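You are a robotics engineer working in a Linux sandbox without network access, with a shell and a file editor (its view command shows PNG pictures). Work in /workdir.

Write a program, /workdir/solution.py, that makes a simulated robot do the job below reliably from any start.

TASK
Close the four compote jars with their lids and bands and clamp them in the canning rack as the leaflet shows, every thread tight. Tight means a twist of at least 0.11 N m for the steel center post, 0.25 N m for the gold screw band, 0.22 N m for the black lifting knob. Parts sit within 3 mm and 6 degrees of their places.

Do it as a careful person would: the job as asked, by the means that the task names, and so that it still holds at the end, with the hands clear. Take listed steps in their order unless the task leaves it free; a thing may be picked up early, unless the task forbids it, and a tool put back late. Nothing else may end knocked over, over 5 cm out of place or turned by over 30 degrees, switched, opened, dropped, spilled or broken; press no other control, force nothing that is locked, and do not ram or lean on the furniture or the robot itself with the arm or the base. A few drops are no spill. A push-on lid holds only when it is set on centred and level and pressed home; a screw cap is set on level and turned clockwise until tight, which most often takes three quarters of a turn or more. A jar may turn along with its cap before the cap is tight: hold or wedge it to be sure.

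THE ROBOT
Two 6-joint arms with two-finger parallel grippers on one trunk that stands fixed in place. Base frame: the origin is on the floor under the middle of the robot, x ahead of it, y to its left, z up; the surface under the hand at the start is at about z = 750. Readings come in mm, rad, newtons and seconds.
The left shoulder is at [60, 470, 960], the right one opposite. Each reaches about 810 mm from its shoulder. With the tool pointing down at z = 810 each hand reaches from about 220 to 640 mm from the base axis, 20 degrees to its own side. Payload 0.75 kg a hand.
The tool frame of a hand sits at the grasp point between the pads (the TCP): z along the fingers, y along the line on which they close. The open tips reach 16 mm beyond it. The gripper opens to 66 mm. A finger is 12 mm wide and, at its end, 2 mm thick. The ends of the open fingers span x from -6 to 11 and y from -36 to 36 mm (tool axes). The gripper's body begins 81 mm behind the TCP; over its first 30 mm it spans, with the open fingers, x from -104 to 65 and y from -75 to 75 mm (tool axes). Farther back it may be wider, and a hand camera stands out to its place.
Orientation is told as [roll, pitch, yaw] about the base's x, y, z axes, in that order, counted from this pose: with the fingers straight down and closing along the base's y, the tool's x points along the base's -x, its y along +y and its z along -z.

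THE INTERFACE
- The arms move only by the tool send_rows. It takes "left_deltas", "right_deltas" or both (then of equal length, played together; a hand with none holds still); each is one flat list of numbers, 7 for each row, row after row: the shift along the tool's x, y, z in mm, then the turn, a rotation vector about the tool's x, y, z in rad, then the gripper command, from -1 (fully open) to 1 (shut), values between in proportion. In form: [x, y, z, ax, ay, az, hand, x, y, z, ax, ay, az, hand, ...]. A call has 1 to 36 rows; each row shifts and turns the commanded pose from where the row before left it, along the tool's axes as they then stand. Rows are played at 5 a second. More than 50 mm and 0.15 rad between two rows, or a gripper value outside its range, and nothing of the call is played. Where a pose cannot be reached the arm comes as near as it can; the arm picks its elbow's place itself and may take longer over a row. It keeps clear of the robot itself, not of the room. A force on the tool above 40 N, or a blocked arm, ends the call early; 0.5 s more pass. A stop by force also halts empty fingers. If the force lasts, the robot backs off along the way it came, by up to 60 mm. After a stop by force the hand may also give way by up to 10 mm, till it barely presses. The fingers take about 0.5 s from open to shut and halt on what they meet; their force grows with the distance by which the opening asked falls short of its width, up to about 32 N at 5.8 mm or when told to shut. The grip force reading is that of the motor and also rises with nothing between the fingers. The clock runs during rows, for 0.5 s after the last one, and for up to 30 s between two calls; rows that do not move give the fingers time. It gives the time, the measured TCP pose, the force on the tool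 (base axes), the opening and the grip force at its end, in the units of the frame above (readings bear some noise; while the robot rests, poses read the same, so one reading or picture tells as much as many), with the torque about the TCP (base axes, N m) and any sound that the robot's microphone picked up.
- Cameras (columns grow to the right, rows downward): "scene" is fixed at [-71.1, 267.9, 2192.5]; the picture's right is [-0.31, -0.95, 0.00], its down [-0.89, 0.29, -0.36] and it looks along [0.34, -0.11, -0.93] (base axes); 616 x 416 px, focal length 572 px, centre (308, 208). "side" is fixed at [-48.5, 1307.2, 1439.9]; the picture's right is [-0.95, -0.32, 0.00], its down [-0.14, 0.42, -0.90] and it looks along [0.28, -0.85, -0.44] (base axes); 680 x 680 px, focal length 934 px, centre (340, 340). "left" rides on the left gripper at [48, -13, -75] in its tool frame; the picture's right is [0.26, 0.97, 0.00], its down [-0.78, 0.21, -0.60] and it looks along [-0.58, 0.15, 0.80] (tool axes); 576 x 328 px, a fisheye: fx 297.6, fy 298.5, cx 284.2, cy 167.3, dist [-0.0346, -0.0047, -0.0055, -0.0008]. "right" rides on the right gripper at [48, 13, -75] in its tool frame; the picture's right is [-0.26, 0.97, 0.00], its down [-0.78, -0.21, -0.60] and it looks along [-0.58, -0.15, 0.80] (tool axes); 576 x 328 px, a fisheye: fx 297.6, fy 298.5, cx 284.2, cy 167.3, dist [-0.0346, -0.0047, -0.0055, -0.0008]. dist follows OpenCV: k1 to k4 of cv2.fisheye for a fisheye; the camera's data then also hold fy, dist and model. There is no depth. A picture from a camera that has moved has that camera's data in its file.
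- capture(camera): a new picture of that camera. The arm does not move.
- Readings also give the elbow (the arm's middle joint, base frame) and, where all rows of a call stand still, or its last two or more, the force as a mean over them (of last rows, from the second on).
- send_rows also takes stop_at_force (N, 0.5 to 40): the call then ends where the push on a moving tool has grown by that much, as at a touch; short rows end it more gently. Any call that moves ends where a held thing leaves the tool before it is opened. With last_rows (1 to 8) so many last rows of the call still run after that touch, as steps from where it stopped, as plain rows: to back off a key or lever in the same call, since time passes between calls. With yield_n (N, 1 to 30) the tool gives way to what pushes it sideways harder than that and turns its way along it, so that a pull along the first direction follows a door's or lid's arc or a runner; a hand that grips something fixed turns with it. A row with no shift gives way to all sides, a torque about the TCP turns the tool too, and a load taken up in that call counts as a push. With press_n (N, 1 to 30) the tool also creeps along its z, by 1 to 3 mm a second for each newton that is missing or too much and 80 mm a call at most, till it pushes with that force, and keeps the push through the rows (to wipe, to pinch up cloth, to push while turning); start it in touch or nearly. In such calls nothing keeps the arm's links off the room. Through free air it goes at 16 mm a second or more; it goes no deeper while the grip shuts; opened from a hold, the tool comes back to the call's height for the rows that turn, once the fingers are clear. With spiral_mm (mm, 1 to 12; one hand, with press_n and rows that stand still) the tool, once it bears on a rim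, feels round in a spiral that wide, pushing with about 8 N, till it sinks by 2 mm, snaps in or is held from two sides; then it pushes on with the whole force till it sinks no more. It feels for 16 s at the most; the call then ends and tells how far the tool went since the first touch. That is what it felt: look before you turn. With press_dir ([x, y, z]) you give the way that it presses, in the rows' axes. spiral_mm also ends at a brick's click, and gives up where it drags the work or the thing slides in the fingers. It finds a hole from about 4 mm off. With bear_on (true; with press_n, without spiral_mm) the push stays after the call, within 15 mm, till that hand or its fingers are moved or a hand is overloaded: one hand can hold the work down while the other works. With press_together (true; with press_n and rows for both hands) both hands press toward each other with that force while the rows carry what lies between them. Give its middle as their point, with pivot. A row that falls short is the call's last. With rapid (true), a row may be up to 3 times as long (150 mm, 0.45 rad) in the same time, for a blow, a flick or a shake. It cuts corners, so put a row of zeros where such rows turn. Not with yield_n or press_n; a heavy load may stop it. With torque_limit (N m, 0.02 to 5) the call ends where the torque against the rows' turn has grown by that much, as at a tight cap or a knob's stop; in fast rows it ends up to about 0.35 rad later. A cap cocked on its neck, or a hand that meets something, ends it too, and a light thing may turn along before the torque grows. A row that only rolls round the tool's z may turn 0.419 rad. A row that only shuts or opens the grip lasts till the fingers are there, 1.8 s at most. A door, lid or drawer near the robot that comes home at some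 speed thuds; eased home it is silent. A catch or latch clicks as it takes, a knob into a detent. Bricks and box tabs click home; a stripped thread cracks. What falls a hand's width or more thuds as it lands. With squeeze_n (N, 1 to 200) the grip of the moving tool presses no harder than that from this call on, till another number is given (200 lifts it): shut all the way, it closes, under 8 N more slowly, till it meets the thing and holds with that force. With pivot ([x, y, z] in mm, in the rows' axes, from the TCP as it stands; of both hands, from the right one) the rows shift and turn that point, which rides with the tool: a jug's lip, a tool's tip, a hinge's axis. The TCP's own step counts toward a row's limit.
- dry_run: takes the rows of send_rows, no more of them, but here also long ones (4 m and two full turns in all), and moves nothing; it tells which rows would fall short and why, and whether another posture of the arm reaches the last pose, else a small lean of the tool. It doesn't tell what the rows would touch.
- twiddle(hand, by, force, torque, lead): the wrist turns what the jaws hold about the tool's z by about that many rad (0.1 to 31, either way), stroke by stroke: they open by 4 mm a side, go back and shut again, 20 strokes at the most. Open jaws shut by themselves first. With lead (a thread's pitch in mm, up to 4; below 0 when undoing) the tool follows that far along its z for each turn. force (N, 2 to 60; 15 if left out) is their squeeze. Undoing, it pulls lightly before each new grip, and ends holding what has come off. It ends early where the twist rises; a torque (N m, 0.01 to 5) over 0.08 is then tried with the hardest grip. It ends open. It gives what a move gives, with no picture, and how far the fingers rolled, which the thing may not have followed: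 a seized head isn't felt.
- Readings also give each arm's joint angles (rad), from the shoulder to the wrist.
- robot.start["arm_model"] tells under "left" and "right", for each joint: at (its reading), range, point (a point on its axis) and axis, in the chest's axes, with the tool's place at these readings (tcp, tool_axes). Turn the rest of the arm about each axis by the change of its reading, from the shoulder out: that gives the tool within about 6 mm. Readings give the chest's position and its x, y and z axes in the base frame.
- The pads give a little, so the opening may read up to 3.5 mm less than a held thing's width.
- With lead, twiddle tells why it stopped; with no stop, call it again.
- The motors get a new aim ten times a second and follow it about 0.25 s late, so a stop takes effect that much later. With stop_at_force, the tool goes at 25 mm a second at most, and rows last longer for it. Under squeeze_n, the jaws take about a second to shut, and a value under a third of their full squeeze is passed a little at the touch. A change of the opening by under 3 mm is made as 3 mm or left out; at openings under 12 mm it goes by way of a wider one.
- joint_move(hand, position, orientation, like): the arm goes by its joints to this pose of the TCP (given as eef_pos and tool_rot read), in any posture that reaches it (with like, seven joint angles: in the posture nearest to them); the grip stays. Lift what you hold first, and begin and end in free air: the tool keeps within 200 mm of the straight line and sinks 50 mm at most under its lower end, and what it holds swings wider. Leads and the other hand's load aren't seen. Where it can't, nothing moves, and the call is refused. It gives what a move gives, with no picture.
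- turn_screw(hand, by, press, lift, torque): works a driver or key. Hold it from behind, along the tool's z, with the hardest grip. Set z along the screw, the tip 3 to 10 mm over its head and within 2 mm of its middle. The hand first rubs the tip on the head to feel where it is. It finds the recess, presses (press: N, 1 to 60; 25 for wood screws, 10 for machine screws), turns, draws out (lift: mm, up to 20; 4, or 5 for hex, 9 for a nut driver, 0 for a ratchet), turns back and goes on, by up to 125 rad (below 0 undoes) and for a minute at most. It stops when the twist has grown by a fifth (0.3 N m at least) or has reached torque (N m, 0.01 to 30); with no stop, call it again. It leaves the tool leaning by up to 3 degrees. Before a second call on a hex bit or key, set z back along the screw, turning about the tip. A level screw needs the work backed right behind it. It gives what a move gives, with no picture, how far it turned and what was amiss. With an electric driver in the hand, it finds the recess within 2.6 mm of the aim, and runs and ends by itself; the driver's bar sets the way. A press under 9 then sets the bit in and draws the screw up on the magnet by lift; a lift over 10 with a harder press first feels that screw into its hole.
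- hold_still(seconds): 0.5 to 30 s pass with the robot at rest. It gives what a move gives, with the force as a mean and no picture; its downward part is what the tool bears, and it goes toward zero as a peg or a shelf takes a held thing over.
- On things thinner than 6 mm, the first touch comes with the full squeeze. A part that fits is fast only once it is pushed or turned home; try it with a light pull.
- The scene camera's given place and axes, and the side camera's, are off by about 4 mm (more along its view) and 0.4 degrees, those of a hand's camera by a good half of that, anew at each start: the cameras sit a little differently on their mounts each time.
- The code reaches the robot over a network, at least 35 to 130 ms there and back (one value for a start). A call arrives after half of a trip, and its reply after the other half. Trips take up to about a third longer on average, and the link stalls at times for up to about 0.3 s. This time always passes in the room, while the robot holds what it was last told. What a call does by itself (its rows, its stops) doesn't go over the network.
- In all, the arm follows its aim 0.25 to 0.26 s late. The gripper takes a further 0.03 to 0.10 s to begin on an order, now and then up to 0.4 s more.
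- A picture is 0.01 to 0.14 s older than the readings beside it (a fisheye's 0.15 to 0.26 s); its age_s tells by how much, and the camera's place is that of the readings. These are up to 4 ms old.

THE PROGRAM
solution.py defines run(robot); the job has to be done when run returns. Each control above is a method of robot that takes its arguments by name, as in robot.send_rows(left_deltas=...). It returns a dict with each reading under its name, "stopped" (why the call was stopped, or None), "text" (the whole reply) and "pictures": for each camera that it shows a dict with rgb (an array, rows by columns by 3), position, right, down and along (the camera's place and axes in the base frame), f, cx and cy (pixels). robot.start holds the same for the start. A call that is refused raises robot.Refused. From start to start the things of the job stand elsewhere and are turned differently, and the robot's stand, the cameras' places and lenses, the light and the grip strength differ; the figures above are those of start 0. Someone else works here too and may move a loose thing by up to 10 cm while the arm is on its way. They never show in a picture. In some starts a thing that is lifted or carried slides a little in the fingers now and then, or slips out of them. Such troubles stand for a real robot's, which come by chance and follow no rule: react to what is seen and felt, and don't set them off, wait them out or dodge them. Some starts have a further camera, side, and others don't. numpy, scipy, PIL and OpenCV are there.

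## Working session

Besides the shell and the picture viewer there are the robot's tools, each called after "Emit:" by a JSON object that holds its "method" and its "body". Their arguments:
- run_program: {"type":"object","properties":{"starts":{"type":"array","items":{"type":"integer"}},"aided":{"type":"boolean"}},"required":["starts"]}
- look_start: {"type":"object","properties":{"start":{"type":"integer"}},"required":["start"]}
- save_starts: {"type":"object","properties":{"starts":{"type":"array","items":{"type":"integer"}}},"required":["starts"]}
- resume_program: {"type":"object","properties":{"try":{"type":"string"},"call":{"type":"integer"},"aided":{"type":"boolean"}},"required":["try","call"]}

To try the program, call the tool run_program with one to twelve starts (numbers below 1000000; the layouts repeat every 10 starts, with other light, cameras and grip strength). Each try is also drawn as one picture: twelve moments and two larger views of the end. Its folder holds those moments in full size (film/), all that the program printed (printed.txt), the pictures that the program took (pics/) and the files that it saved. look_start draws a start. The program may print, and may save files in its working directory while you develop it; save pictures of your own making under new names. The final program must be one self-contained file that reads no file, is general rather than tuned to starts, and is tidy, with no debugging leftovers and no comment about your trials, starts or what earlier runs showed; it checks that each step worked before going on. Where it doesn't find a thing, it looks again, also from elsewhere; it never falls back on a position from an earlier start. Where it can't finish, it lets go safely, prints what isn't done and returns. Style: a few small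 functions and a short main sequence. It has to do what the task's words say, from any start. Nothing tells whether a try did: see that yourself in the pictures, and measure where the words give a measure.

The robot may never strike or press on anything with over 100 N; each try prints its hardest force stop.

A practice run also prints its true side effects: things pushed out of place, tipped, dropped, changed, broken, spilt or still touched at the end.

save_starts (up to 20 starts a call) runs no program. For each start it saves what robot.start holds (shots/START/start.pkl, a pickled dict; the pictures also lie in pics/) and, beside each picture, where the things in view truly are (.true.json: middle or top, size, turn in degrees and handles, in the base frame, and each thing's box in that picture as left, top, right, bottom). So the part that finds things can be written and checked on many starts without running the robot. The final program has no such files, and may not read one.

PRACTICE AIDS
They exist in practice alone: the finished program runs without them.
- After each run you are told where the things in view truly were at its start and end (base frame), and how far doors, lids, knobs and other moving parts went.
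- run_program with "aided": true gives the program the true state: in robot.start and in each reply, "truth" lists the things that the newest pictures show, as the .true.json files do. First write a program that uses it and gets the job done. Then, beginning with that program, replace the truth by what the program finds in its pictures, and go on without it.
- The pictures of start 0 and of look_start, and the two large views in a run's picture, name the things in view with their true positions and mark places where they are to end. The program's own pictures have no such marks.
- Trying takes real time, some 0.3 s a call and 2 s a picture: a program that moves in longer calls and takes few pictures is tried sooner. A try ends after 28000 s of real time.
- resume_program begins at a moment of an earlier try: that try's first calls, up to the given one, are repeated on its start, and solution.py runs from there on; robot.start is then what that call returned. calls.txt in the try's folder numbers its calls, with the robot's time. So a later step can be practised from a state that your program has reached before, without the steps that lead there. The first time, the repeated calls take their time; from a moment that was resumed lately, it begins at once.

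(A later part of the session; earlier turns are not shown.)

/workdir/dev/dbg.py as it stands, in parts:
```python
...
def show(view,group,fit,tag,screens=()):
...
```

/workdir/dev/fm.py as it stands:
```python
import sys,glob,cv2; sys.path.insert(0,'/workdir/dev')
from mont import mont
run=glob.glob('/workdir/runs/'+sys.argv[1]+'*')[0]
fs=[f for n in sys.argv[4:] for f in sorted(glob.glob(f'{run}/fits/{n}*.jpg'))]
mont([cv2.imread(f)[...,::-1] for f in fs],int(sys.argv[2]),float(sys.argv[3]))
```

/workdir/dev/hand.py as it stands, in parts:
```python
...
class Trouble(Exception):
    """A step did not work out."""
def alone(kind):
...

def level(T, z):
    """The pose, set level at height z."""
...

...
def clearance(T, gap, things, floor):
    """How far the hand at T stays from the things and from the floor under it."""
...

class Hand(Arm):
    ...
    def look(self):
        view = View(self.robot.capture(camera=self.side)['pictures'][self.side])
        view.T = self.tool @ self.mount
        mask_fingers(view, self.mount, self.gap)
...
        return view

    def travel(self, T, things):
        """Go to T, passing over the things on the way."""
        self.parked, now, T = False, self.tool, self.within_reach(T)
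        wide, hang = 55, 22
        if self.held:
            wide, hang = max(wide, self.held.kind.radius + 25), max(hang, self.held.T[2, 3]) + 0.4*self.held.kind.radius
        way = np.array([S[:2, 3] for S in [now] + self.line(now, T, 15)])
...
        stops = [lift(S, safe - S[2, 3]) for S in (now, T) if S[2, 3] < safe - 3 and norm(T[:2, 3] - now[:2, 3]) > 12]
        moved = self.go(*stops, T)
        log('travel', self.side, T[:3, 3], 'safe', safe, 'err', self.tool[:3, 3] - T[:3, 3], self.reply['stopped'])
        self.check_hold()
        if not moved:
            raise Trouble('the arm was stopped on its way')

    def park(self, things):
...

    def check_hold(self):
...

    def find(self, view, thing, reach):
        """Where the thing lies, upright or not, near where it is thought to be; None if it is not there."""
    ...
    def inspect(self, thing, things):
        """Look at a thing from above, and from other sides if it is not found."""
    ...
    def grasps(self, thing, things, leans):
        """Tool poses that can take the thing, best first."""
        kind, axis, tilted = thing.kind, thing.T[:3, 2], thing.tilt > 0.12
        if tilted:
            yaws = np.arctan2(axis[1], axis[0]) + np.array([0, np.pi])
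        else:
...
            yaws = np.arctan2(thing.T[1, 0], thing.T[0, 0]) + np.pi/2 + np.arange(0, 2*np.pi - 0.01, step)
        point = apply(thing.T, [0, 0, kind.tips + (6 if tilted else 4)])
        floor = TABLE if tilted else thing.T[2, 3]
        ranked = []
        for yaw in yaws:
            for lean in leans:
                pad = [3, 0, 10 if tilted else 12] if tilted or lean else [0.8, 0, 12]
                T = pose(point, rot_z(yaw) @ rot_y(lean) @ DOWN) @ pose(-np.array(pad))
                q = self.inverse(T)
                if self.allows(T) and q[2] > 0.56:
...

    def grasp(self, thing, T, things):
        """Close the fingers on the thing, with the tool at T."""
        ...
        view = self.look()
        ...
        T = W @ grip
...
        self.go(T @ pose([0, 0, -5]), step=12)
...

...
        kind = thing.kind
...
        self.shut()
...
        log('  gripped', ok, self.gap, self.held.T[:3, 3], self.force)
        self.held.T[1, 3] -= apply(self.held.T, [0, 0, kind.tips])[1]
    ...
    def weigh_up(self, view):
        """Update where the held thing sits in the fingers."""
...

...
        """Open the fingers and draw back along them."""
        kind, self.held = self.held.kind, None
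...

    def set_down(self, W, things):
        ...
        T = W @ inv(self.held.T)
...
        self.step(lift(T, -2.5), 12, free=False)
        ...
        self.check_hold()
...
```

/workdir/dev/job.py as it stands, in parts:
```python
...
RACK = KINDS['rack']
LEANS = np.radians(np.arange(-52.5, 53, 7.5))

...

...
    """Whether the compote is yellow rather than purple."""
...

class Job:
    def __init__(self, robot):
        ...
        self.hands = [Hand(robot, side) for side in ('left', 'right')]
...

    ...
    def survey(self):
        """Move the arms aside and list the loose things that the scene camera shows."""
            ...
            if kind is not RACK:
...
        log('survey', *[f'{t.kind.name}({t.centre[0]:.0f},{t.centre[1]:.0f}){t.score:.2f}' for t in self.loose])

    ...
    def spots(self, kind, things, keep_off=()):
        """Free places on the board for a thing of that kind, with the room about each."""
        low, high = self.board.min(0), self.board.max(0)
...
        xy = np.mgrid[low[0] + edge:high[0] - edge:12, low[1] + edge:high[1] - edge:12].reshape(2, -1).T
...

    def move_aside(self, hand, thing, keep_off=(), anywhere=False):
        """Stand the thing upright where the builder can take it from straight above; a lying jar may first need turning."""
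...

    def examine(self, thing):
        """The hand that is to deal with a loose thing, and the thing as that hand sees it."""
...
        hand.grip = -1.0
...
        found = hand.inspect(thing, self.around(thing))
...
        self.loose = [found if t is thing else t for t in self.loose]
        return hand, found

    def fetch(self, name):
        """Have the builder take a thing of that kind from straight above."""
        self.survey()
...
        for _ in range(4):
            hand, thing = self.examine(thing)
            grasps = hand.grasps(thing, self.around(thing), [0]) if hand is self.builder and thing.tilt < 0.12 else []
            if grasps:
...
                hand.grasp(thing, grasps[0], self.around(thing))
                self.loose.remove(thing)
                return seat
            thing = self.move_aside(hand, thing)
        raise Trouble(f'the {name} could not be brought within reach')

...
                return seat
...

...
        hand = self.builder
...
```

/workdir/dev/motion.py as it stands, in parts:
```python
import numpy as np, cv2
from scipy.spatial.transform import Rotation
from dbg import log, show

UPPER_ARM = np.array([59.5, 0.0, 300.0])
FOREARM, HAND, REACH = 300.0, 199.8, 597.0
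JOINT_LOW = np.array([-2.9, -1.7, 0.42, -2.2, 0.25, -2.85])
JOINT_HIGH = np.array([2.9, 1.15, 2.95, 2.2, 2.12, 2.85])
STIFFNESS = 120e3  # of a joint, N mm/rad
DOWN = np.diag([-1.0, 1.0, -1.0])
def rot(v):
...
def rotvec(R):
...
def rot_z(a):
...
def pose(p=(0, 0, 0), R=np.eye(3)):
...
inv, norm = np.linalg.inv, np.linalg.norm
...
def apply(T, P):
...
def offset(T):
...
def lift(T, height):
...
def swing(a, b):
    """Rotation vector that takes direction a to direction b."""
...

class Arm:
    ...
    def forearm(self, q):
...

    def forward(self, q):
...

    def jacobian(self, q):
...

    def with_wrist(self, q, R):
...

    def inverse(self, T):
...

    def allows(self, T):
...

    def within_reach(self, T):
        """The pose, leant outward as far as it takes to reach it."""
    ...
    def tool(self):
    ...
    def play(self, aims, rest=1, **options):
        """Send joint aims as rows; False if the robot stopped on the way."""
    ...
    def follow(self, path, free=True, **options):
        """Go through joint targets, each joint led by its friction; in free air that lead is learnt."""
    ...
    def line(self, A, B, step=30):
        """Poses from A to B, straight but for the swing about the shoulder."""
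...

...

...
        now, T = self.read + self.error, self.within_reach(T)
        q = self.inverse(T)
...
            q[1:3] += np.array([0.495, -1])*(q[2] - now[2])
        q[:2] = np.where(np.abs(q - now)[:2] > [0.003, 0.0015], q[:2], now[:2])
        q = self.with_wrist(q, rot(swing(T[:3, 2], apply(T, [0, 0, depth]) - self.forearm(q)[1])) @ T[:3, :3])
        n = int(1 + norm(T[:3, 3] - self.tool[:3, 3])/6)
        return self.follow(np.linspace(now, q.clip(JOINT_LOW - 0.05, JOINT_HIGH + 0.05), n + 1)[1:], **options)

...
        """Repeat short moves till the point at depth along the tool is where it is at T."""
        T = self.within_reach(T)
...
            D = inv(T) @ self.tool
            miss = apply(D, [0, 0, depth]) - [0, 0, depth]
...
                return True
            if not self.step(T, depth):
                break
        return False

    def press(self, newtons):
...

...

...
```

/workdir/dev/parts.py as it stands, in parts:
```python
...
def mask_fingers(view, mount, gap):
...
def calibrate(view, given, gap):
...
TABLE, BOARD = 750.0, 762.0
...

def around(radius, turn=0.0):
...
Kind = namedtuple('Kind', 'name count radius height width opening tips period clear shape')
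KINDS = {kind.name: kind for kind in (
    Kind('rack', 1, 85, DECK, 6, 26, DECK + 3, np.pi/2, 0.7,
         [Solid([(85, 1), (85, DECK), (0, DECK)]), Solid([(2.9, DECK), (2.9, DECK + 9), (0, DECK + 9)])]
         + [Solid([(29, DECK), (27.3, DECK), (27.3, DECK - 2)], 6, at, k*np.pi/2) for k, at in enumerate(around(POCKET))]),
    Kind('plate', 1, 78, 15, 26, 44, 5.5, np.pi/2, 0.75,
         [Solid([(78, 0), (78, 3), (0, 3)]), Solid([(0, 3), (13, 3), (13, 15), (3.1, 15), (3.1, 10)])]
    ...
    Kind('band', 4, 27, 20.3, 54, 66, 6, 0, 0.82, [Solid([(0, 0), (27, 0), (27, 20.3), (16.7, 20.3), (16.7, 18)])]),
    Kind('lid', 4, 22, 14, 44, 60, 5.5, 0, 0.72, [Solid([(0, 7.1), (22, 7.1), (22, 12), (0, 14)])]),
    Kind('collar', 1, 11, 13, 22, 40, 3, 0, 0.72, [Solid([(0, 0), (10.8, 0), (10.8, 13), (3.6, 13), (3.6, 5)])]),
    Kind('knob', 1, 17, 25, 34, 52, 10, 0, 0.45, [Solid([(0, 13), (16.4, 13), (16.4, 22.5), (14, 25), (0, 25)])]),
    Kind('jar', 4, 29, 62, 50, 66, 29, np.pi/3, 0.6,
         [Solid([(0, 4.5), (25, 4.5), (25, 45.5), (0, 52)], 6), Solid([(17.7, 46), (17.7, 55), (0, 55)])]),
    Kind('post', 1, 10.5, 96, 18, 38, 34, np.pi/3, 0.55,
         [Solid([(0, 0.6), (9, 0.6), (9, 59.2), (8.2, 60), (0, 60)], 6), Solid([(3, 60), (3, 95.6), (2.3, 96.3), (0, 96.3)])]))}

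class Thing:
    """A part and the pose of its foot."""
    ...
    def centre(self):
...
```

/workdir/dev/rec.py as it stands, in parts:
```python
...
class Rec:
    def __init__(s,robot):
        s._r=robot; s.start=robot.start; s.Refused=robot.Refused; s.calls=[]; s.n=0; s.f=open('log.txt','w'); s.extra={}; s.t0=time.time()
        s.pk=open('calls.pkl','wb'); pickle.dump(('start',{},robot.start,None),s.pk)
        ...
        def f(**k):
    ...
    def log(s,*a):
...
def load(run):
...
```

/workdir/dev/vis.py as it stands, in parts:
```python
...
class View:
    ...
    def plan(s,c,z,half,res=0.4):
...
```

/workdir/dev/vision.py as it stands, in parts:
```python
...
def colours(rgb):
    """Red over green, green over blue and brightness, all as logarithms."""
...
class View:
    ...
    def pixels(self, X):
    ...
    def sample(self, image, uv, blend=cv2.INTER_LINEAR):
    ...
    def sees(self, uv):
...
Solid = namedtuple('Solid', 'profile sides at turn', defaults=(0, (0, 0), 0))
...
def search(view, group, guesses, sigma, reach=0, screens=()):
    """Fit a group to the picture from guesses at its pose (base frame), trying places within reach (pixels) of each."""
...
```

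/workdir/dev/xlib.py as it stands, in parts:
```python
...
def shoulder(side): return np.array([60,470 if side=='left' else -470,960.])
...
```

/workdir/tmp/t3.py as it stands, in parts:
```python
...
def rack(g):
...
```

```bash
cd /workdir
python3 - <<'E'
import re
def sub(f,a,b):
    s=open(f).read(); assert s.count(a)==1,(f,a,s.count(a)); open(f,'w').write(s.replace(a,b))
m='dev/motion.py'
s=open(m).read()
i=s.index('    def go(self')
s=s[:i]+'''    def go(self, *stops, step=30, **options):
        """Pass through the stops, pausing at each so that no corner is cut."""
        poses = [T for A, B in zip((self.tool, *stops), stops) for T in self.line(A, B, step) + [self.within_reach(B)]][:-1]
        return self.follow([self.inverse(T).clip(JOINT_LOW, JOINT_HIGH) for T in poses], **options)

    def step(self, T, depth, slack=1.8, **options):
        """A short move for the point at depth along the tool; the elbow rests while the wrist can make up for it."""
        now, T = self.read + self.error, self.within_reach(T)
        q = self.inverse(T)
        if abs(q[2] - now[2])*FOREARM*np.sin(now[2]/2 - 0.1) < slack:
            q[1:3] += np.array([0.495, -1])*(q[2] - now[2])
        q[:2] = np.where(np.abs(q - now)[:2] > [0.003, 0.0015], q[:2], now[:2])
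        q = self.with_wrist(q, rot(swing(T[:3, 2], apply(T, [0, 0, depth]) - self.forearm(q)[1])) @ T[:3, :3])
        n = int(1 + norm(T[:3, 3] - self.tool[:3, 3])/6)
        return self.follow(np.linspace(now, q.clip(JOINT_LOW - 0.05, JOINT_HIGH + 0.05), n + 1)[1:], **options)

    def settle(self, T, depth=12.0, within=0.45, along=1.3):
        """Repeat short moves till the point at depth along the tool is where it is at T."""
        T = self.within_reach(T)
        for _ in range(14):
            D = inv(T) @ self.tool
            miss = apply(D, [0, 0, depth]) - [0, 0, depth]
            if norm(miss[:2]) < within and abs(miss[2]) < along and norm(offset(D)[3:]) < 0.025:
                return True
            if not self.step(T, depth):
                break
        return False

    def press(self, newtons):
        """Lean along the tool's z with at least that force."""
        aim = (self.read if self.aim is None else self.aim).copy()
        aim[1:3] = (self.read + self.lead[1] + self.jacobian(self.read)[2]*newtons/STIFFNESS)[1:3]
        self.play([aim])

    def relax(self):
        """Take the load off all joints, so that the arm stays put when the fingers open."""
        self.play([self.read + self.lead.mean(0)*[0, 1, 1, 0, 1, 0]], rest=0)

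    def twist(self, end, torque):
        """Roll clockwise, to that joint angle at most; True once the held thing resists with well over that torque."""
        felt, firm = 0.0, 0
        while self.aim is not None and (self.aim[5] < end or felt > 0.13 and self.aim[5] < JOINT_HIGH[5]):
            self.play([self.aim + [0, 0, 0, 0, 0, 0.2 if felt < 0.1 else 0.06]], rest=0)
            felt = -self.moment @ self.forward(self.read)[:3, 2]
            firm = (firm + 1)*(felt > 1.1*torque + 0.07)
            log('    roll', self.read[5], felt, 'lag', np.degrees((self.read if self.aim is None else self.aim) - self.read), 'p', self.tool[:3, 3])
            if firm > 5 or firm > 1 and felt > 1.3*torque + 0.08:
                return True
        return False

    def open(self, gap=66.0):
        self.grip = float(np.clip(1 - gap/33, -1, 1))
        self.play([], rest=2)

    def shut(self):
        self.grip = 1.0
        self.play([], rest=3)
'''
s=s.replace("from scipy.spatial.transform import Rotation\n","from scipy.spatial.transform import Rotation\nfrom dbg import log, show\n")
open(m,'w').write(s)

p='dev/parts.py'
sub(p,"DECK, FLOOR, POCKET = 17.0, 3.0, 53.2","DECK, POCKET = 18.3, 53.2")
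sub(p,"5.5, 24, DECK + 2,","6, 26, DECK + 3,")
sub(p,"Solid([(85, 0), (85, DECK), (0, DECK)])","Solid([(85, 1), (85, DECK), (0, DECK)])")
sub(p,"[Solid([(0, 0), (9, 0), (9, 59.6), (0, 59.6)], 6), Solid([(3, 59.6), (3, 95.5), (0, 95.5)])]","[Solid([(0, 0.6), (9, 0.6), (9, 59.2), (8.2, 60), (0, 60)], 6), Solid([(3, 60), (3, 95.6), (2.3, 96.3), (0, 96.3)])]")
sub(p,"Kind('lid', 4, 22, 14, 44, 60, 4,","Kind('lid', 4, 22, 14, 44, 60, 5.5,")
sub(p,"Kind('jar', 4, 29, 62, 50, 66, 27,","Kind('jar', 4, 29, 62, 50, 66, 29,")

h='dev/hand.py'
sub(h,"from dbg import log, show\n","")
sub(h,"""        view.T = self.tool @ self.mount
        mask_fingers(view, self.mount, self.gap)
        return view""","""        view.T = self.tool @ self.mount
        mask_fingers(view, self.mount, self.gap)
        self.view = view
        return view""")
sub(h,"""        safe = hang + 10 + max([BOARD + 15] + [t.top for t in things if norm(way - t.centre[:2], axis=1).min() < t.kind.radius + wide])
""","""        apart = [norm(way - t.centre[:2], axis=1).min() - t.kind.radius for t in things]
        safe = 16 + max([BOARD + 15 + hang] + [t.top + (hang if d < wide else -66) for t, d in zip(things, apart) if d < 125])
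""")
sub(h,"step = np.pi/3 if kind.period == np.pi/3 else np.pi/12","step = np.pi/12 if kind.name == 'rack' else kind.period or np.pi/12")
sub(h,"""        self.settle(T @ pose([0, 0, -max(thing.top - T[2, 3] + 22, 20)]), within=1.5)
        self.go(T @ pose([0, 0, -5]), step=12)
        ok = self.settle(T, within=0.6)
        self.shut()
        self.held = Thing(kind, inv(self.tool) @ W)
""","""        self.settle(T @ pose([0, 0, -max(thing.top - T[2, 3] + 22, 20)]), within=1.5, along=4)
        self.go(T @ pose([0, 0, -5]), step=12)
        self.close_on(Thing(kind, W), T)

    def close_on(self, thing, T):
        kind = thing.kind
        ok = self.settle(T, within=0.7)
        self.shut()
        self.held = Thing(kind, inv(self.tool) @ thing.T)
""")
sub(h,"""    def release(self, back=45):
        \"\"\"Open the fingers and draw back along them.\"\"\"
        kind, self.held = self.held.kind, None
        self.open(kind.opening - 4)
        self.go(self.tool @ pose([0, 0, -back]), step=15)
""","""    def release(self):
        \"\"\"Open the fingers and draw back along them.\"\"\"
        kind, self.held = self.held.kind, None
        self.relax()
        self.open(kind.opening)
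        self.go(self.tool @ pose([0, 0, -max(kind.height - kind.tips + 14, 35)]), step=15)
""")
sub(h,"self.settle(lift(T, 6), within=1.5)","self.settle(lift(T, 6), within=2, along=3)")
sub(h,"self.release(max(self.held.kind.height - self.held.kind.tips + 12, 30))","self.release()")

j='dev/job.py'
s=open(j).read()
s=s.replace("LEANS = np.radians(np.arange(-52.5, 53, 7.5))\n","""LEANS = np.radians(np.arange(-52.5, 53, 7.5))

# In the leaflet's order: height of each part's seat in the rack, how far above its seat the part
# meets the assembly, how far it is screwed down, and the twist that makes it tight.
Step = namedtuple('Step', 'seat entry thread twist')
STEPS = {'post': Step(20.2, 7, 3, 0.11), 'jar': Step(4, 14.5, 0, 0), 'lid': Step(60, 6, 0, 0), 'band': Step(54, 20, 4, 0.25),
         'plate': Step(80.2, 36.5, 0, 0), 'collar': Step(95.2, 21.5, 0, 0), 'knob': Step(108.2, 8.5, 4, 0.22)}

def is_apple(view, jar):
    \"\"\"Whether the compote is yellow rather than purple.\"\"\"
    P = np.array([(*xy, z) for xy in around(12) + around(12, 0.8) + around(5) for z in (15, 25, 35, 45, 55)])
    uv = view.pixels(apply(inv(view.T) @ jar.T, P))
    yellow = np.mean(colours(view.sample(view.rgb, uv[view.sees(uv)]))[:, 1])
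    log('  yellow', yellow)
    return yellow > 0.15
""")
s=s.replace("self.rack, self.fitted, self.loose, self.shift = None, [], [], np.zeros(2)","self.rack, self.fitted, self.loose, self.phantoms, self.shift = None, [], [], [], np.zeros(2)")
s=s.replace("self.loose += plan.find(name, kind.count - sum(t.kind is kind for t in self.fitted), self.around())",
 "count = kind.count - sum(t.kind is kind for t in self.fitted)\n                self.loose += plan.find(name, count, self.around() + [t for t in self.phantoms if t.kind is kind])")
s=s.replace("edge = min(kind.radius, 40) + 14","edge = kind.radius if kind is RACK else min(kind.radius, 40) + 14")
i=s.index('    def nearest(self')
s=s[:i]+'''    def examine(self, thing):
        """The hand that is to deal with a loose thing, and the thing as that hand sees it."""
        far = lambda hand: norm((thing.centre - hand.shoulder)[:2])
        hand = self.builder if far(self.builder) < 600 else min(self.hands, key=far)
        self.hands[hand is self.hands[0]].park(self.around())
        hand.grip = -1.0
        self.phantoms.append(thing)
        found = hand.inspect(thing, self.around(thing))
        self.phantoms.pop()
        self.loose = [found if t is thing else t for t in self.loose]
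        return hand, found

    def fetch(self, name):
        """Have the builder take a thing of that kind from straight above."""
        self.survey()
        thing = min((t for t in self.loose if t.kind.name == name), key=lambda t: norm(t.centre - self.builder.shoulder) - 3000*min(t.score, 0.15))
        for _ in range(4):
            hand, thing = self.examine(thing)
            grasps = hand.grasps(thing, self.around(thing), [0]) if hand is self.builder and thing.tilt < 0.12 else []
            if grasps:
                seat = self.seat_for(thing, hand.view)
                hand.grasp(thing, grasps[0], self.around(thing))
                self.loose.remove(thing)
                return seat
            thing = self.move_aside(hand, thing)
        raise Trouble(f'the {name} could not be brought within reach')

    def seat_for(self, thing, view):
        """A free place for the thing, in the rack's frame: blueberry jars front and back, apple jars left and right."""
        kind, z = thing.kind, STEPS[thing.kind.name].seat
        seats = [pose([0, 0, z])] if kind.count == 1 else [pose([*xy, z], rot_z(k*np.pi/2)) for k, xy in enumerate(around(POCKET))]
        if kind.name == 'jar':
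            seats = seats[int(is_apple(view, thing))::2]
        for seat in seats:
            if not any(t.kind is kind and norm(t.T[:3, 3] - seat[:3, 3]) < 20 for t in self.fitted):
                return seat
        raise Trouble(f'there is no place left for this {kind.name}')

    def track(self, view, part=None):
        """Update the rack's pose from a picture of the builder's, in which the held thing or another part may hide it."""
        hand = self.builder
        group = alone(RACK) + [(t.kind.shape, t.T) for t in self.fitted]
        screens = [(hand.held.kind.shape, hand.tool @ hand.held.T)] if hand.held else [(part.kind.shape, part.T)] if part else []
        fit = search(view, group, [level(self.rack.T, BOARD)], [2, 2, 1.5, 0.005, 0.005, 0.03], 0, screens)
        if fit.share < 0.6:
            guesses = [level(self.rack.T, BOARD) @ pose(R=rot_z(a)) for a in np.arange(-0.3, 0.31, 0.06)]
            fit = max(fit, search(view, group, guesses, [2, 2, 1.5, 0.005, 0.005, 0.03], 40, screens), key=lambda f: f.share*f.count)
        log('  rack', offset(inv(self.rack.T) @ fit.T)*[1, 1, 1, 57, 57, 57], fit.share, fit.count, 'at', fit.T[:3, 3], np.degrees(rotvec(fit.T[:3, :3])))
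        show(view, group, fit, 'rack', screens)
        if fit.share > 0.4 and fit.count > 30:
            self.rack.T = fit.T

    def prepare(self):
        """Find the things, calibrate both arms and choose the one that is to build."""
        self.survey()
        self.hands.sort(key=lambda hand: -norm(self.rack.centre - hand.shoulder))
        self.builder, rough = self.hands[1], self.rack
        self.rack = [self.calibrate(hand) for hand in self.hands][1]
        self.shift = self.rack.centre[:2] - rough.centre[:2]
        self.survey()
        self.pin = next(t for t in self.loose if t.kind.name == 'post').centre[:2]

    def stretch(self, xy):
        """How far the builder must reach for the farthest pocket, with the rack at xy."""
        pockets = np.array(around(POCKET)) @ self.rack.T[:2, :2].T
        return np.max([norm(xy + p - self.builder.shoulder[:2], axis=-1) for p in pockets], 0)

    def bring_rack(self):
        """Clear a lane and slide the rack along it, by its stud, till every pocket can be reached from straight above."""
        hand = self.builder
        while self.stretch(self.rack.centre[:2]) > 582:
            self.survey()
            here, xy = self.rack.centre[:2], self.spots(RACK, [])[0]
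            xy = xy[self.stretch(xy) < 570]
            lanes = np.linspace(here, xy, 14)
            gaps = lambda centre, radius: norm(lanes - centre, axis=2) - RACK.radius - radius
            in_way = np.array([g.min(0) < np.minimum(g[0] - 2, 10) for g in (gaps(t.centre[:2], t.kind.radius) for t in self.loose)])
            best = np.argmin(in_way.sum(0) + 0.01*norm(xy - here, axis=1) + 99*(gaps(self.pin, 10.5).min(0) < 14))
            log('lane', here, xy[best], [t.kind.name for t, b in zip(self.loose, in_way[:, best]) if b])
            if in_way[:, best].any():
                self.move_aside(*self.examine(self.loose[in_way[:, best].argmax()]), [(c, RACK.radius + 8) for c in lanes[:, best]])
                continue
            hand.grasp(self.rack, hand.grasps(self.rack, self.loose, LEANS)[0], self.loose)
            T, shift = hand.tool, np.r_[xy[best] - here, 0]
            hand.go(*[pose(shift*k) @ T for k in (0.35, 0.7, 1 + 8/norm(shift))], step=10, free=False)
            log('dragged', hand.tool[:3, 3] - T[:3, 3], shift, hand.force, hand.gap, hand.reply['stopped'])
            hand.check_hold()
            self.rack = Thing(RACK, level(hand.tool @ hand.held.T, BOARD))
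            hand.release()
            self.rack = self.calibrate(hand)

    def room(self, T, kind, seat):
        """How far the builder's open hand at T stays from all that is not under the seat."""
        axis = (self.rack.T @ seat)[:2, 3]
        return clearance(T, kind.opening, [t for t in self.around() if norm(t.centre[:2] - axis) > 15], BOARD)

    def stroke(self, seat):
        """The widest span of roll angles over which the hand is clear while it holds the part on its seat."""
        hand = self.builder
        q, angles = hand.inverse(hand.within_reach(self.rack.T @ seat @ inv(hand.held.T))), np.arange(-2.65, 2.66, 0.05)
        blocked = np.flatnonzero([True] + [self.room(hand.forward([*q[:5], a]), hand.held.kind, seat) < 2 for a in angles] + [True])
        k = np.diff(blocked).argmax()
        return angles[blocked[k]], angles[blocked[k + 1] - 2]

    def turned(self, seat, roll=None):
        """The seat, turned as suits the held part and leaves the hand room; with the wrist at that roll, if one is given."""
        hand, kind = self.builder, self.builder.held.kind

        def cost(S):
            T = hand.within_reach(self.rack.T @ S @ inv(hand.held.T))
            if roll is not None:
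                return abs(hand.inverse(T)[5] - roll)
            return 99*(not hand.allows(T)) - min(self.room(T, kind, seat), 7) + 0.3*norm(rotvec(T[:3, :3] @ DOWN))
        step = kind.period if kind.name in ('jar', 'plate') else np.pi/36
        return min((seat @ pose(R=rot_z(a)) for a in np.arange(0, 2*np.pi - 0.01, step)), key=cost)

    def over(self, seat, height):
        """The tool's pose with the held part that high over its seat."""
        return self.rack.T @ lift(seat, height) @ inv(self.builder.held.T)

    def standing(self, seat):
        """Where the held part's foot is, counted from its seat."""
        return offset(inv(self.rack.T @ seat) @ self.builder.tool @ self.builder.held.T)*[1, 1, 1, 57.3, 57.3, 57.3]

    def insert(self, seat, step):
        """Lower the held part onto its seat, or onto the start of its thread; if it misses, try a little to each side."""
        hand, name = self.builder, self.builder.held.kind.name
        hand.travel(self.over(seat, step.entry + 22), self.around())
        for k, side in enumerate([(0, 0)]*2 + around(1.3) + around(2.2, np.pi/4)):
            aside = pose([*side, 0]) @ seat
            for height, within in ((step.entry + 6, 1.5), (step.entry + 3.5, 0.45))[k > 0:]:
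                hand.weigh_up(hand.look())
                self.track(hand.view)
                ok = hand.settle(self.over(aside, height), hand.held.T[2, 3], within, 1.6)
                log('  lined up', ok, self.standing(aside))
                hand.check_hold()
            depth = hand.held.T[2, 3]
            for height in (step.entry - 0.5, step.entry - 3):
                hand.step(self.over(aside, height), depth, slack=4, free=False)
                log('  enter', height, self.standing(aside), hand.force)
            for _ in range(12):
                was = self.standing(seat)[2]
                if was > step.thread + 5:
                    hand.step(self.over(aside, max(was - 7, step.thread)), depth, slack=3, free=False)
                    log('  down', self.standing(aside), hand.force)
                if self.standing(seat)[2] > was - 1.5:
                    hand.press(2)
                    log('  press', self.standing(aside), hand.force)
                if self.standing(seat)[2] > was - 1:
                    break
            hand.check_hold()
            if self.standing(seat)[2] < step.thread + min((step.entry - step.thread)/2 + 0.8, 4.5):
                return
            hand.go(self.over(aside, step.entry + 6), step=8)
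        raise Trouble(f'the {name} does not go onto its seat')

    def sight(self, kind, seat):
        """Look at a part that is on its seat, and at the rack under it; None if it is not there."""
        view = self.builder.look()
        self.track(view, Thing(kind, self.rack.T @ seat))
        fit = search(view, alone(kind), [self.rack.T @ seat], [1, 1, 2, 0.03, 0.03, 0.05])
        log('  sighted', kind.name, offset(inv(self.rack.T @ seat) @ fit.T)*[1, 1, 1, 57, 57, 57], fit.share, fit.count)
        show(view, alone(kind), fit, 'sight')
        return Thing(kind, fit.T) if fit.share > 0.55*kind.clear else None

    def screw(self, seat, step, span):
        """Turn the held part stroke by stroke till it is tight, centring the hand anew for each grip."""
        hand, kind = self.builder, self.builder.held.kind
        for stroke in range(12):
            tight = hand.twist(span[1], step.twist)
            log('  stroke', stroke, tight, self.standing(seat), hand.gap, hand.reply['stopped'])
            hand.check_hold()
            if tight:
                return
            if stroke == 0:
                was, T = hand.tool[2, 3], hand.tool
                hand.step(lift(T, 8), 12, slack=4, free=False)
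                log('  pull', hand.tool[2, 3] - was, hand.force)
                if hand.tool[2, 3] - was > 4.5 and kind.name != 'band':
                    raise Trouble(f'the thread of the {kind.name} has not caught')
            hand.held = None
            hand.relax()
            hand.open(kind.opening)
            back = hand.read[5] - span[0] + 0.1
            hand.follow([hand.read + hand.error - [0, 0, 0, 0, 0, back - (back % kind.period if kind.period else 0.1)]])
            facing = level(inv(self.rack.T) @ hand.tool @ pose(R=DOWN), 0)[:3, :3] @ rot_z(np.pi/2)
            seat = pose(seat[:3, 3], facing)
            part = self.sight(kind, lift(seat, step.thread/2))
            if not part:
                raise Trouble(f'the {kind.name} has left its seat')
            W = pose(part.T[:3, 3], self.rack.T[:3, :3] @ facing)
            hand.close_on(Thing(kind, W), W @ pose([0, 0, kind.tips + 16], rot_z(-np.pi/2) @ DOWN) @ pose([-0.5, 0, 0]))
            hand.press(1)
        raise Trouble(f'the {kind.name} does not get tight')

    def fit(self, name):
        """Fetch a part of that kind, fit it and see that it sits where it should."""
        hand, kind, step = self.builder, KINDS[name], STEPS[name]
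        log('=== fit', name)
        if name == 'plate':
            hand.travel(self.rack.T @ pose([0, 0, step.seat + step.entry + kind.tips + 20], DOWN), self.around())
            self.track(hand.look())
        seat = self.fetch(name)
        span = self.stroke(seat) if step.twist else [None]
        seat = self.turned(seat, span[0])
        log('  span', span, 'room', self.room(self.over(seat, 0), kind, seat))
        self.insert(seat, step)
        if step.twist:
            self.screw(seat, step, span)
        seat = pose(seat[:3, 3], level(inv(self.rack.T) @ hand.tool @ hand.held.T, 0)[:3, :3]) if step.twist else seat
        hand.release()
        part = self.sight(kind, seat)
        self.fitted.append(Thing(kind, inv(self.rack.T) @ part.T if part else seat))
        self.phantoms = []
'''
open(j,'w').write(s)
sub('dev/rec.py',"print(f'[{s.n}]',*a,file=s.f,flush=True)","print(f'[{s.n}]',*a,*([f't={time.time()-s.t0:.0f}'] if str(a[0]).startswith('===') else []),file=s.f,flush=True)")
sub('dev/rec.py',"s.extra={}","s.extra={}; s.t0=time.time()")
E
cat > dev/state.py <<'E'
"""dev only: checkpoints of the job's state, for resume_program"""
import pickle,os,glob
def save(job,robot,tag):
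    keep=[(o,o.robot,getattr(o,'view',None)) for o in [job]+job.hands]
    for o,_,_ in keep: o.robot=None; o.view=None
    os.makedirs('state',exist_ok=True); pickle.dump(job,open(f'state/{robot.n:04d}_{tag}.pkl','wb'))
    for o,r,v in keep: o.robot=r; o.view=v
def restore(robot,run,n):
    job=pickle.load(open(glob.glob(f'/workdir/runs/{run}/state/{n:04d}_*.pkl')[0],'rb'))
    for o in [job]+job.hands: o.robot=robot
    robot.n=n
    return job
E
cat > solution.py <<'E'
import sys; sys.path.insert(0,'/workdir/dev')
from job import *; from rec import *; import dbg, traceback, state
def run(robot):
    robot=dbg.robot=Rec(robot)
    try: main(robot)
    except Exception: log(traceback.format_exc()); print(traceback.format_exc()[-300:])
def main(robot):
    job=Job(robot);job.prepare();state.save(job,robot,'prepared')
    job.bring_rack()
    for name in STEPS:
        for _ in range(KINDS[name].count):
            state.save(job,robot,name)
            job.fit(name)
    for h in job.hands: h.park(job.around())
    log('=== done')
E
python3 -c "
import sys; sys.path.insert(0,'dev'); import job"
```

```text
(no output)
```

Emit:
{"method": "run_program", "body": {"starts": [1,14], "aided": true}}

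```text
start 1: the program ran to its end; ended at 948 s after 790 calls; force stops 0; side effects: canning lid3 is still touched; picture: runs/010_start1/film.png
truly, at the start (base frame, mm): apple compote jar middle [282.0, 340.0, 793.0], turned 81.0 degrees; glass jar lid middle [260.0, 118.0, 765.0], turned -123.0 degrees; blueberry compote jar middle [297.0, 263.0, 793.0], turned 95.0 degrees; glass jar lid middle [296.0, -159.0, 769.0], turned -87.0 degrees; apple compote jar middle [291.0, 468.0, 793.0], turned 3.0 degrees; glass jar lid middle [542.0, -189.0, 769.0], turned -26.0 degrees; blueberry compote jar middle [540.0, 270.0, 793.0], turned -104.0 degrees; glass jar lid middle [502.0, -273.0, 769.0], turned 74.0 degrees; hold-down plate middle [521.0, 460.0, 769.0], turned -139.0 degrees; red collar middle [525.0, 12.0, 768.0], turned -18.0 degrees; steel center post middle [328.0, 70.0, 810.0], turned -90.0 degrees; gold screw band middle [421.0, -92.0, 772.0], turned -105.0 degrees; gold screw band middle [283.0, -304.0, 768.0], turned 0.0 degrees; gold screw band middle [418.0, -176.0, 772.0], turned -90.0 degrees; gold screw band middle [363.0, -271.0, 772.0], turned 25.0 degrees; black lifting knob middle [427.0, -6.0, 774.0], turned 0.0 degrees
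truly, at the end (base frame, mm): apple compote jar middle [465.0, 78.0, 798.0], turned -150.0 degrees; glass jar lid middle [519.0, 131.0, 830.0], turned -94.0 degrees; blueberry compote jar middle [519.0, 130.0, 798.0], turned 0.0 degrees; glass jar lid middle [466.0, 184.0, 830.0], turned 7.0 degrees; apple compote jar middle [466.0, 184.0, 798.0], turned -31.0 degrees; glass jar lid middle [413.0, 132.0, 830.0], turned 54.0 degrees; blueberry compote jar middle [413.0, 132.0, 798.0], turned -121.0 degrees; glass jar lid middle [465.0, 78.0, 835.0], turned -170.0 degrees; hold-down plate middle [521.0, 460.0, 769.0], turned -139.0 degrees; red collar middle [525.0, 12.0, 768.0], turned -18.0 degrees; steel center post middle [466.0, 131.0, 830.0], turned 52.0 degrees; gold screw band middle [421.0, -92.0, 772.0], turned -105.0 degrees; gold screw band middle [282.0, -304.0, 767.0], turned 1.0 degrees; gold screw band middle [418.0, -176.0, 772.0], turned -90.0 degrees; gold screw band middle [363.0, -271.0, 772.0], turned 25.0 degrees; black lifting knob middle [427.0, -6.0, 774.0], turned 0.0 degrees
ain
    job.fit(name)
    ~~~~~~~^^^^^^
  File "/workdir/dev/job.py", line 328, in fit
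    self.insert(seat, step)
    ~~~~~~~~~~~^^^^^^^^^^^^
  File "/workdir/dev/job.py", line 276, in insert
    raise Trouble(f'the {name} does not go onto its seat')
hand.Trouble: the lid does not go onto its seat

start 14: the program ran to its end; ended at 1420 s after 1147 calls; force stops 0; side effects: canning band0 is still touched; picture: runs/010_start14/film.png
truly, at the start (base frame, mm): apple compote jar middle [488.0, 130.0, 793.0], turned -80.0 degrees; glass jar lid middle [307.0, -27.0, 764.0], turned 20.0 degrees; blueberry compote jar middle [428.0, 214.0, 793.0], turned -157.0 degrees; glass jar lid middle [461.0, -179.0, 769.0], turned 103.0 degrees; apple compote jar middle [333.0, 369.0, 793.0], turned -119.0 degrees; glass jar lid middle [347.0, -405.0, 769.0], turned 11.0 degrees; blueberry compote jar middle [377.0, 107.0, 793.0], turned -130.0 degrees; glass jar lid middle [309.0, -195.0, 765.0], turned 171.0 degrees; hold-down plate middle [549.0, 342.0, 769.0], turned 90.0 degrees; red collar middle [308.0, -105.0, 762.0], turned -155.0 degrees; steel center post middle [378.0, -80.0, 810.0], turned -90.0 degrees; gold screw band middle [547.0, -388.0, 772.0], turned 146.0 degrees; gold screw band middle [452.0, -274.0, 772.0], turned 17.0 degrees; gold screw band middle [455.0, -354.0, 772.0], turned 1.0 degrees; gold screw band middle [544.0, -257.0, 772.0], turned 161.0 degrees; black lifting knob middle [611.0, -285.0, 774.0], turned 5.0 degrees
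truly, at the end (base frame, mm): apple compote jar middle [458.0, -99.0, 798.0], turned 150.0 degrees; glass jar lid middle [464.0, -205.0, 830.0], turned -99.0 degrees; blueberry compote jar middle [410.0, -153.0, 814.0], turned -177.0 degrees; glass jar lid middle [410.0, -154.0, 846.0], turned 73.0 degrees; apple compote jar middle [464.0, -205.0, 798.0], turned -147.0 degrees; glass jar lid middle [513.0, -150.0, 830.0], turned -8.0 degrees; blueberry compote jar middle [514.0, -149.0, 798.0], turned -59.0 degrees; glass jar lid middle [458.0, -99.0, 830.0], turned 120.0 degrees; hold-down plate middle [549.0, 342.0, 769.0], turned 90.0 degrees; red collar middle [308.0, -105.0, 762.0], turned -154.0 degrees; steel center post middle [461.0, -152.0, 830.0], turned 68.0 degrees; gold screw band middle [410.0, -154.0, 851.0], turned -163.0 degrees; gold screw band middle [458.0, -99.0, 829.0], turned 3.0 degrees; gold screw band middle [514.0, -149.0, 829.0], turned -54.0 degrees; gold screw band middle [544.0, -257.0, 772.0], turned 161.0 degrees; black lifting knob middle [611.0, -285.0, 774.0], turned 5.0 degrees
in
    job.fit(name)
    ~~~~~~~^^^^^^
  File "/workdir/dev/job.py", line 328, in fit
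    self.insert(seat, step)
    ~~~~~~~~~~~^^^^^^^^^^^^
  File "/workdir/dev/job.py", line 276, in insert
    raise Trouble(f'the {name} does not go onto its seat')
hand.Trouble: the band does not go onto its seat
```

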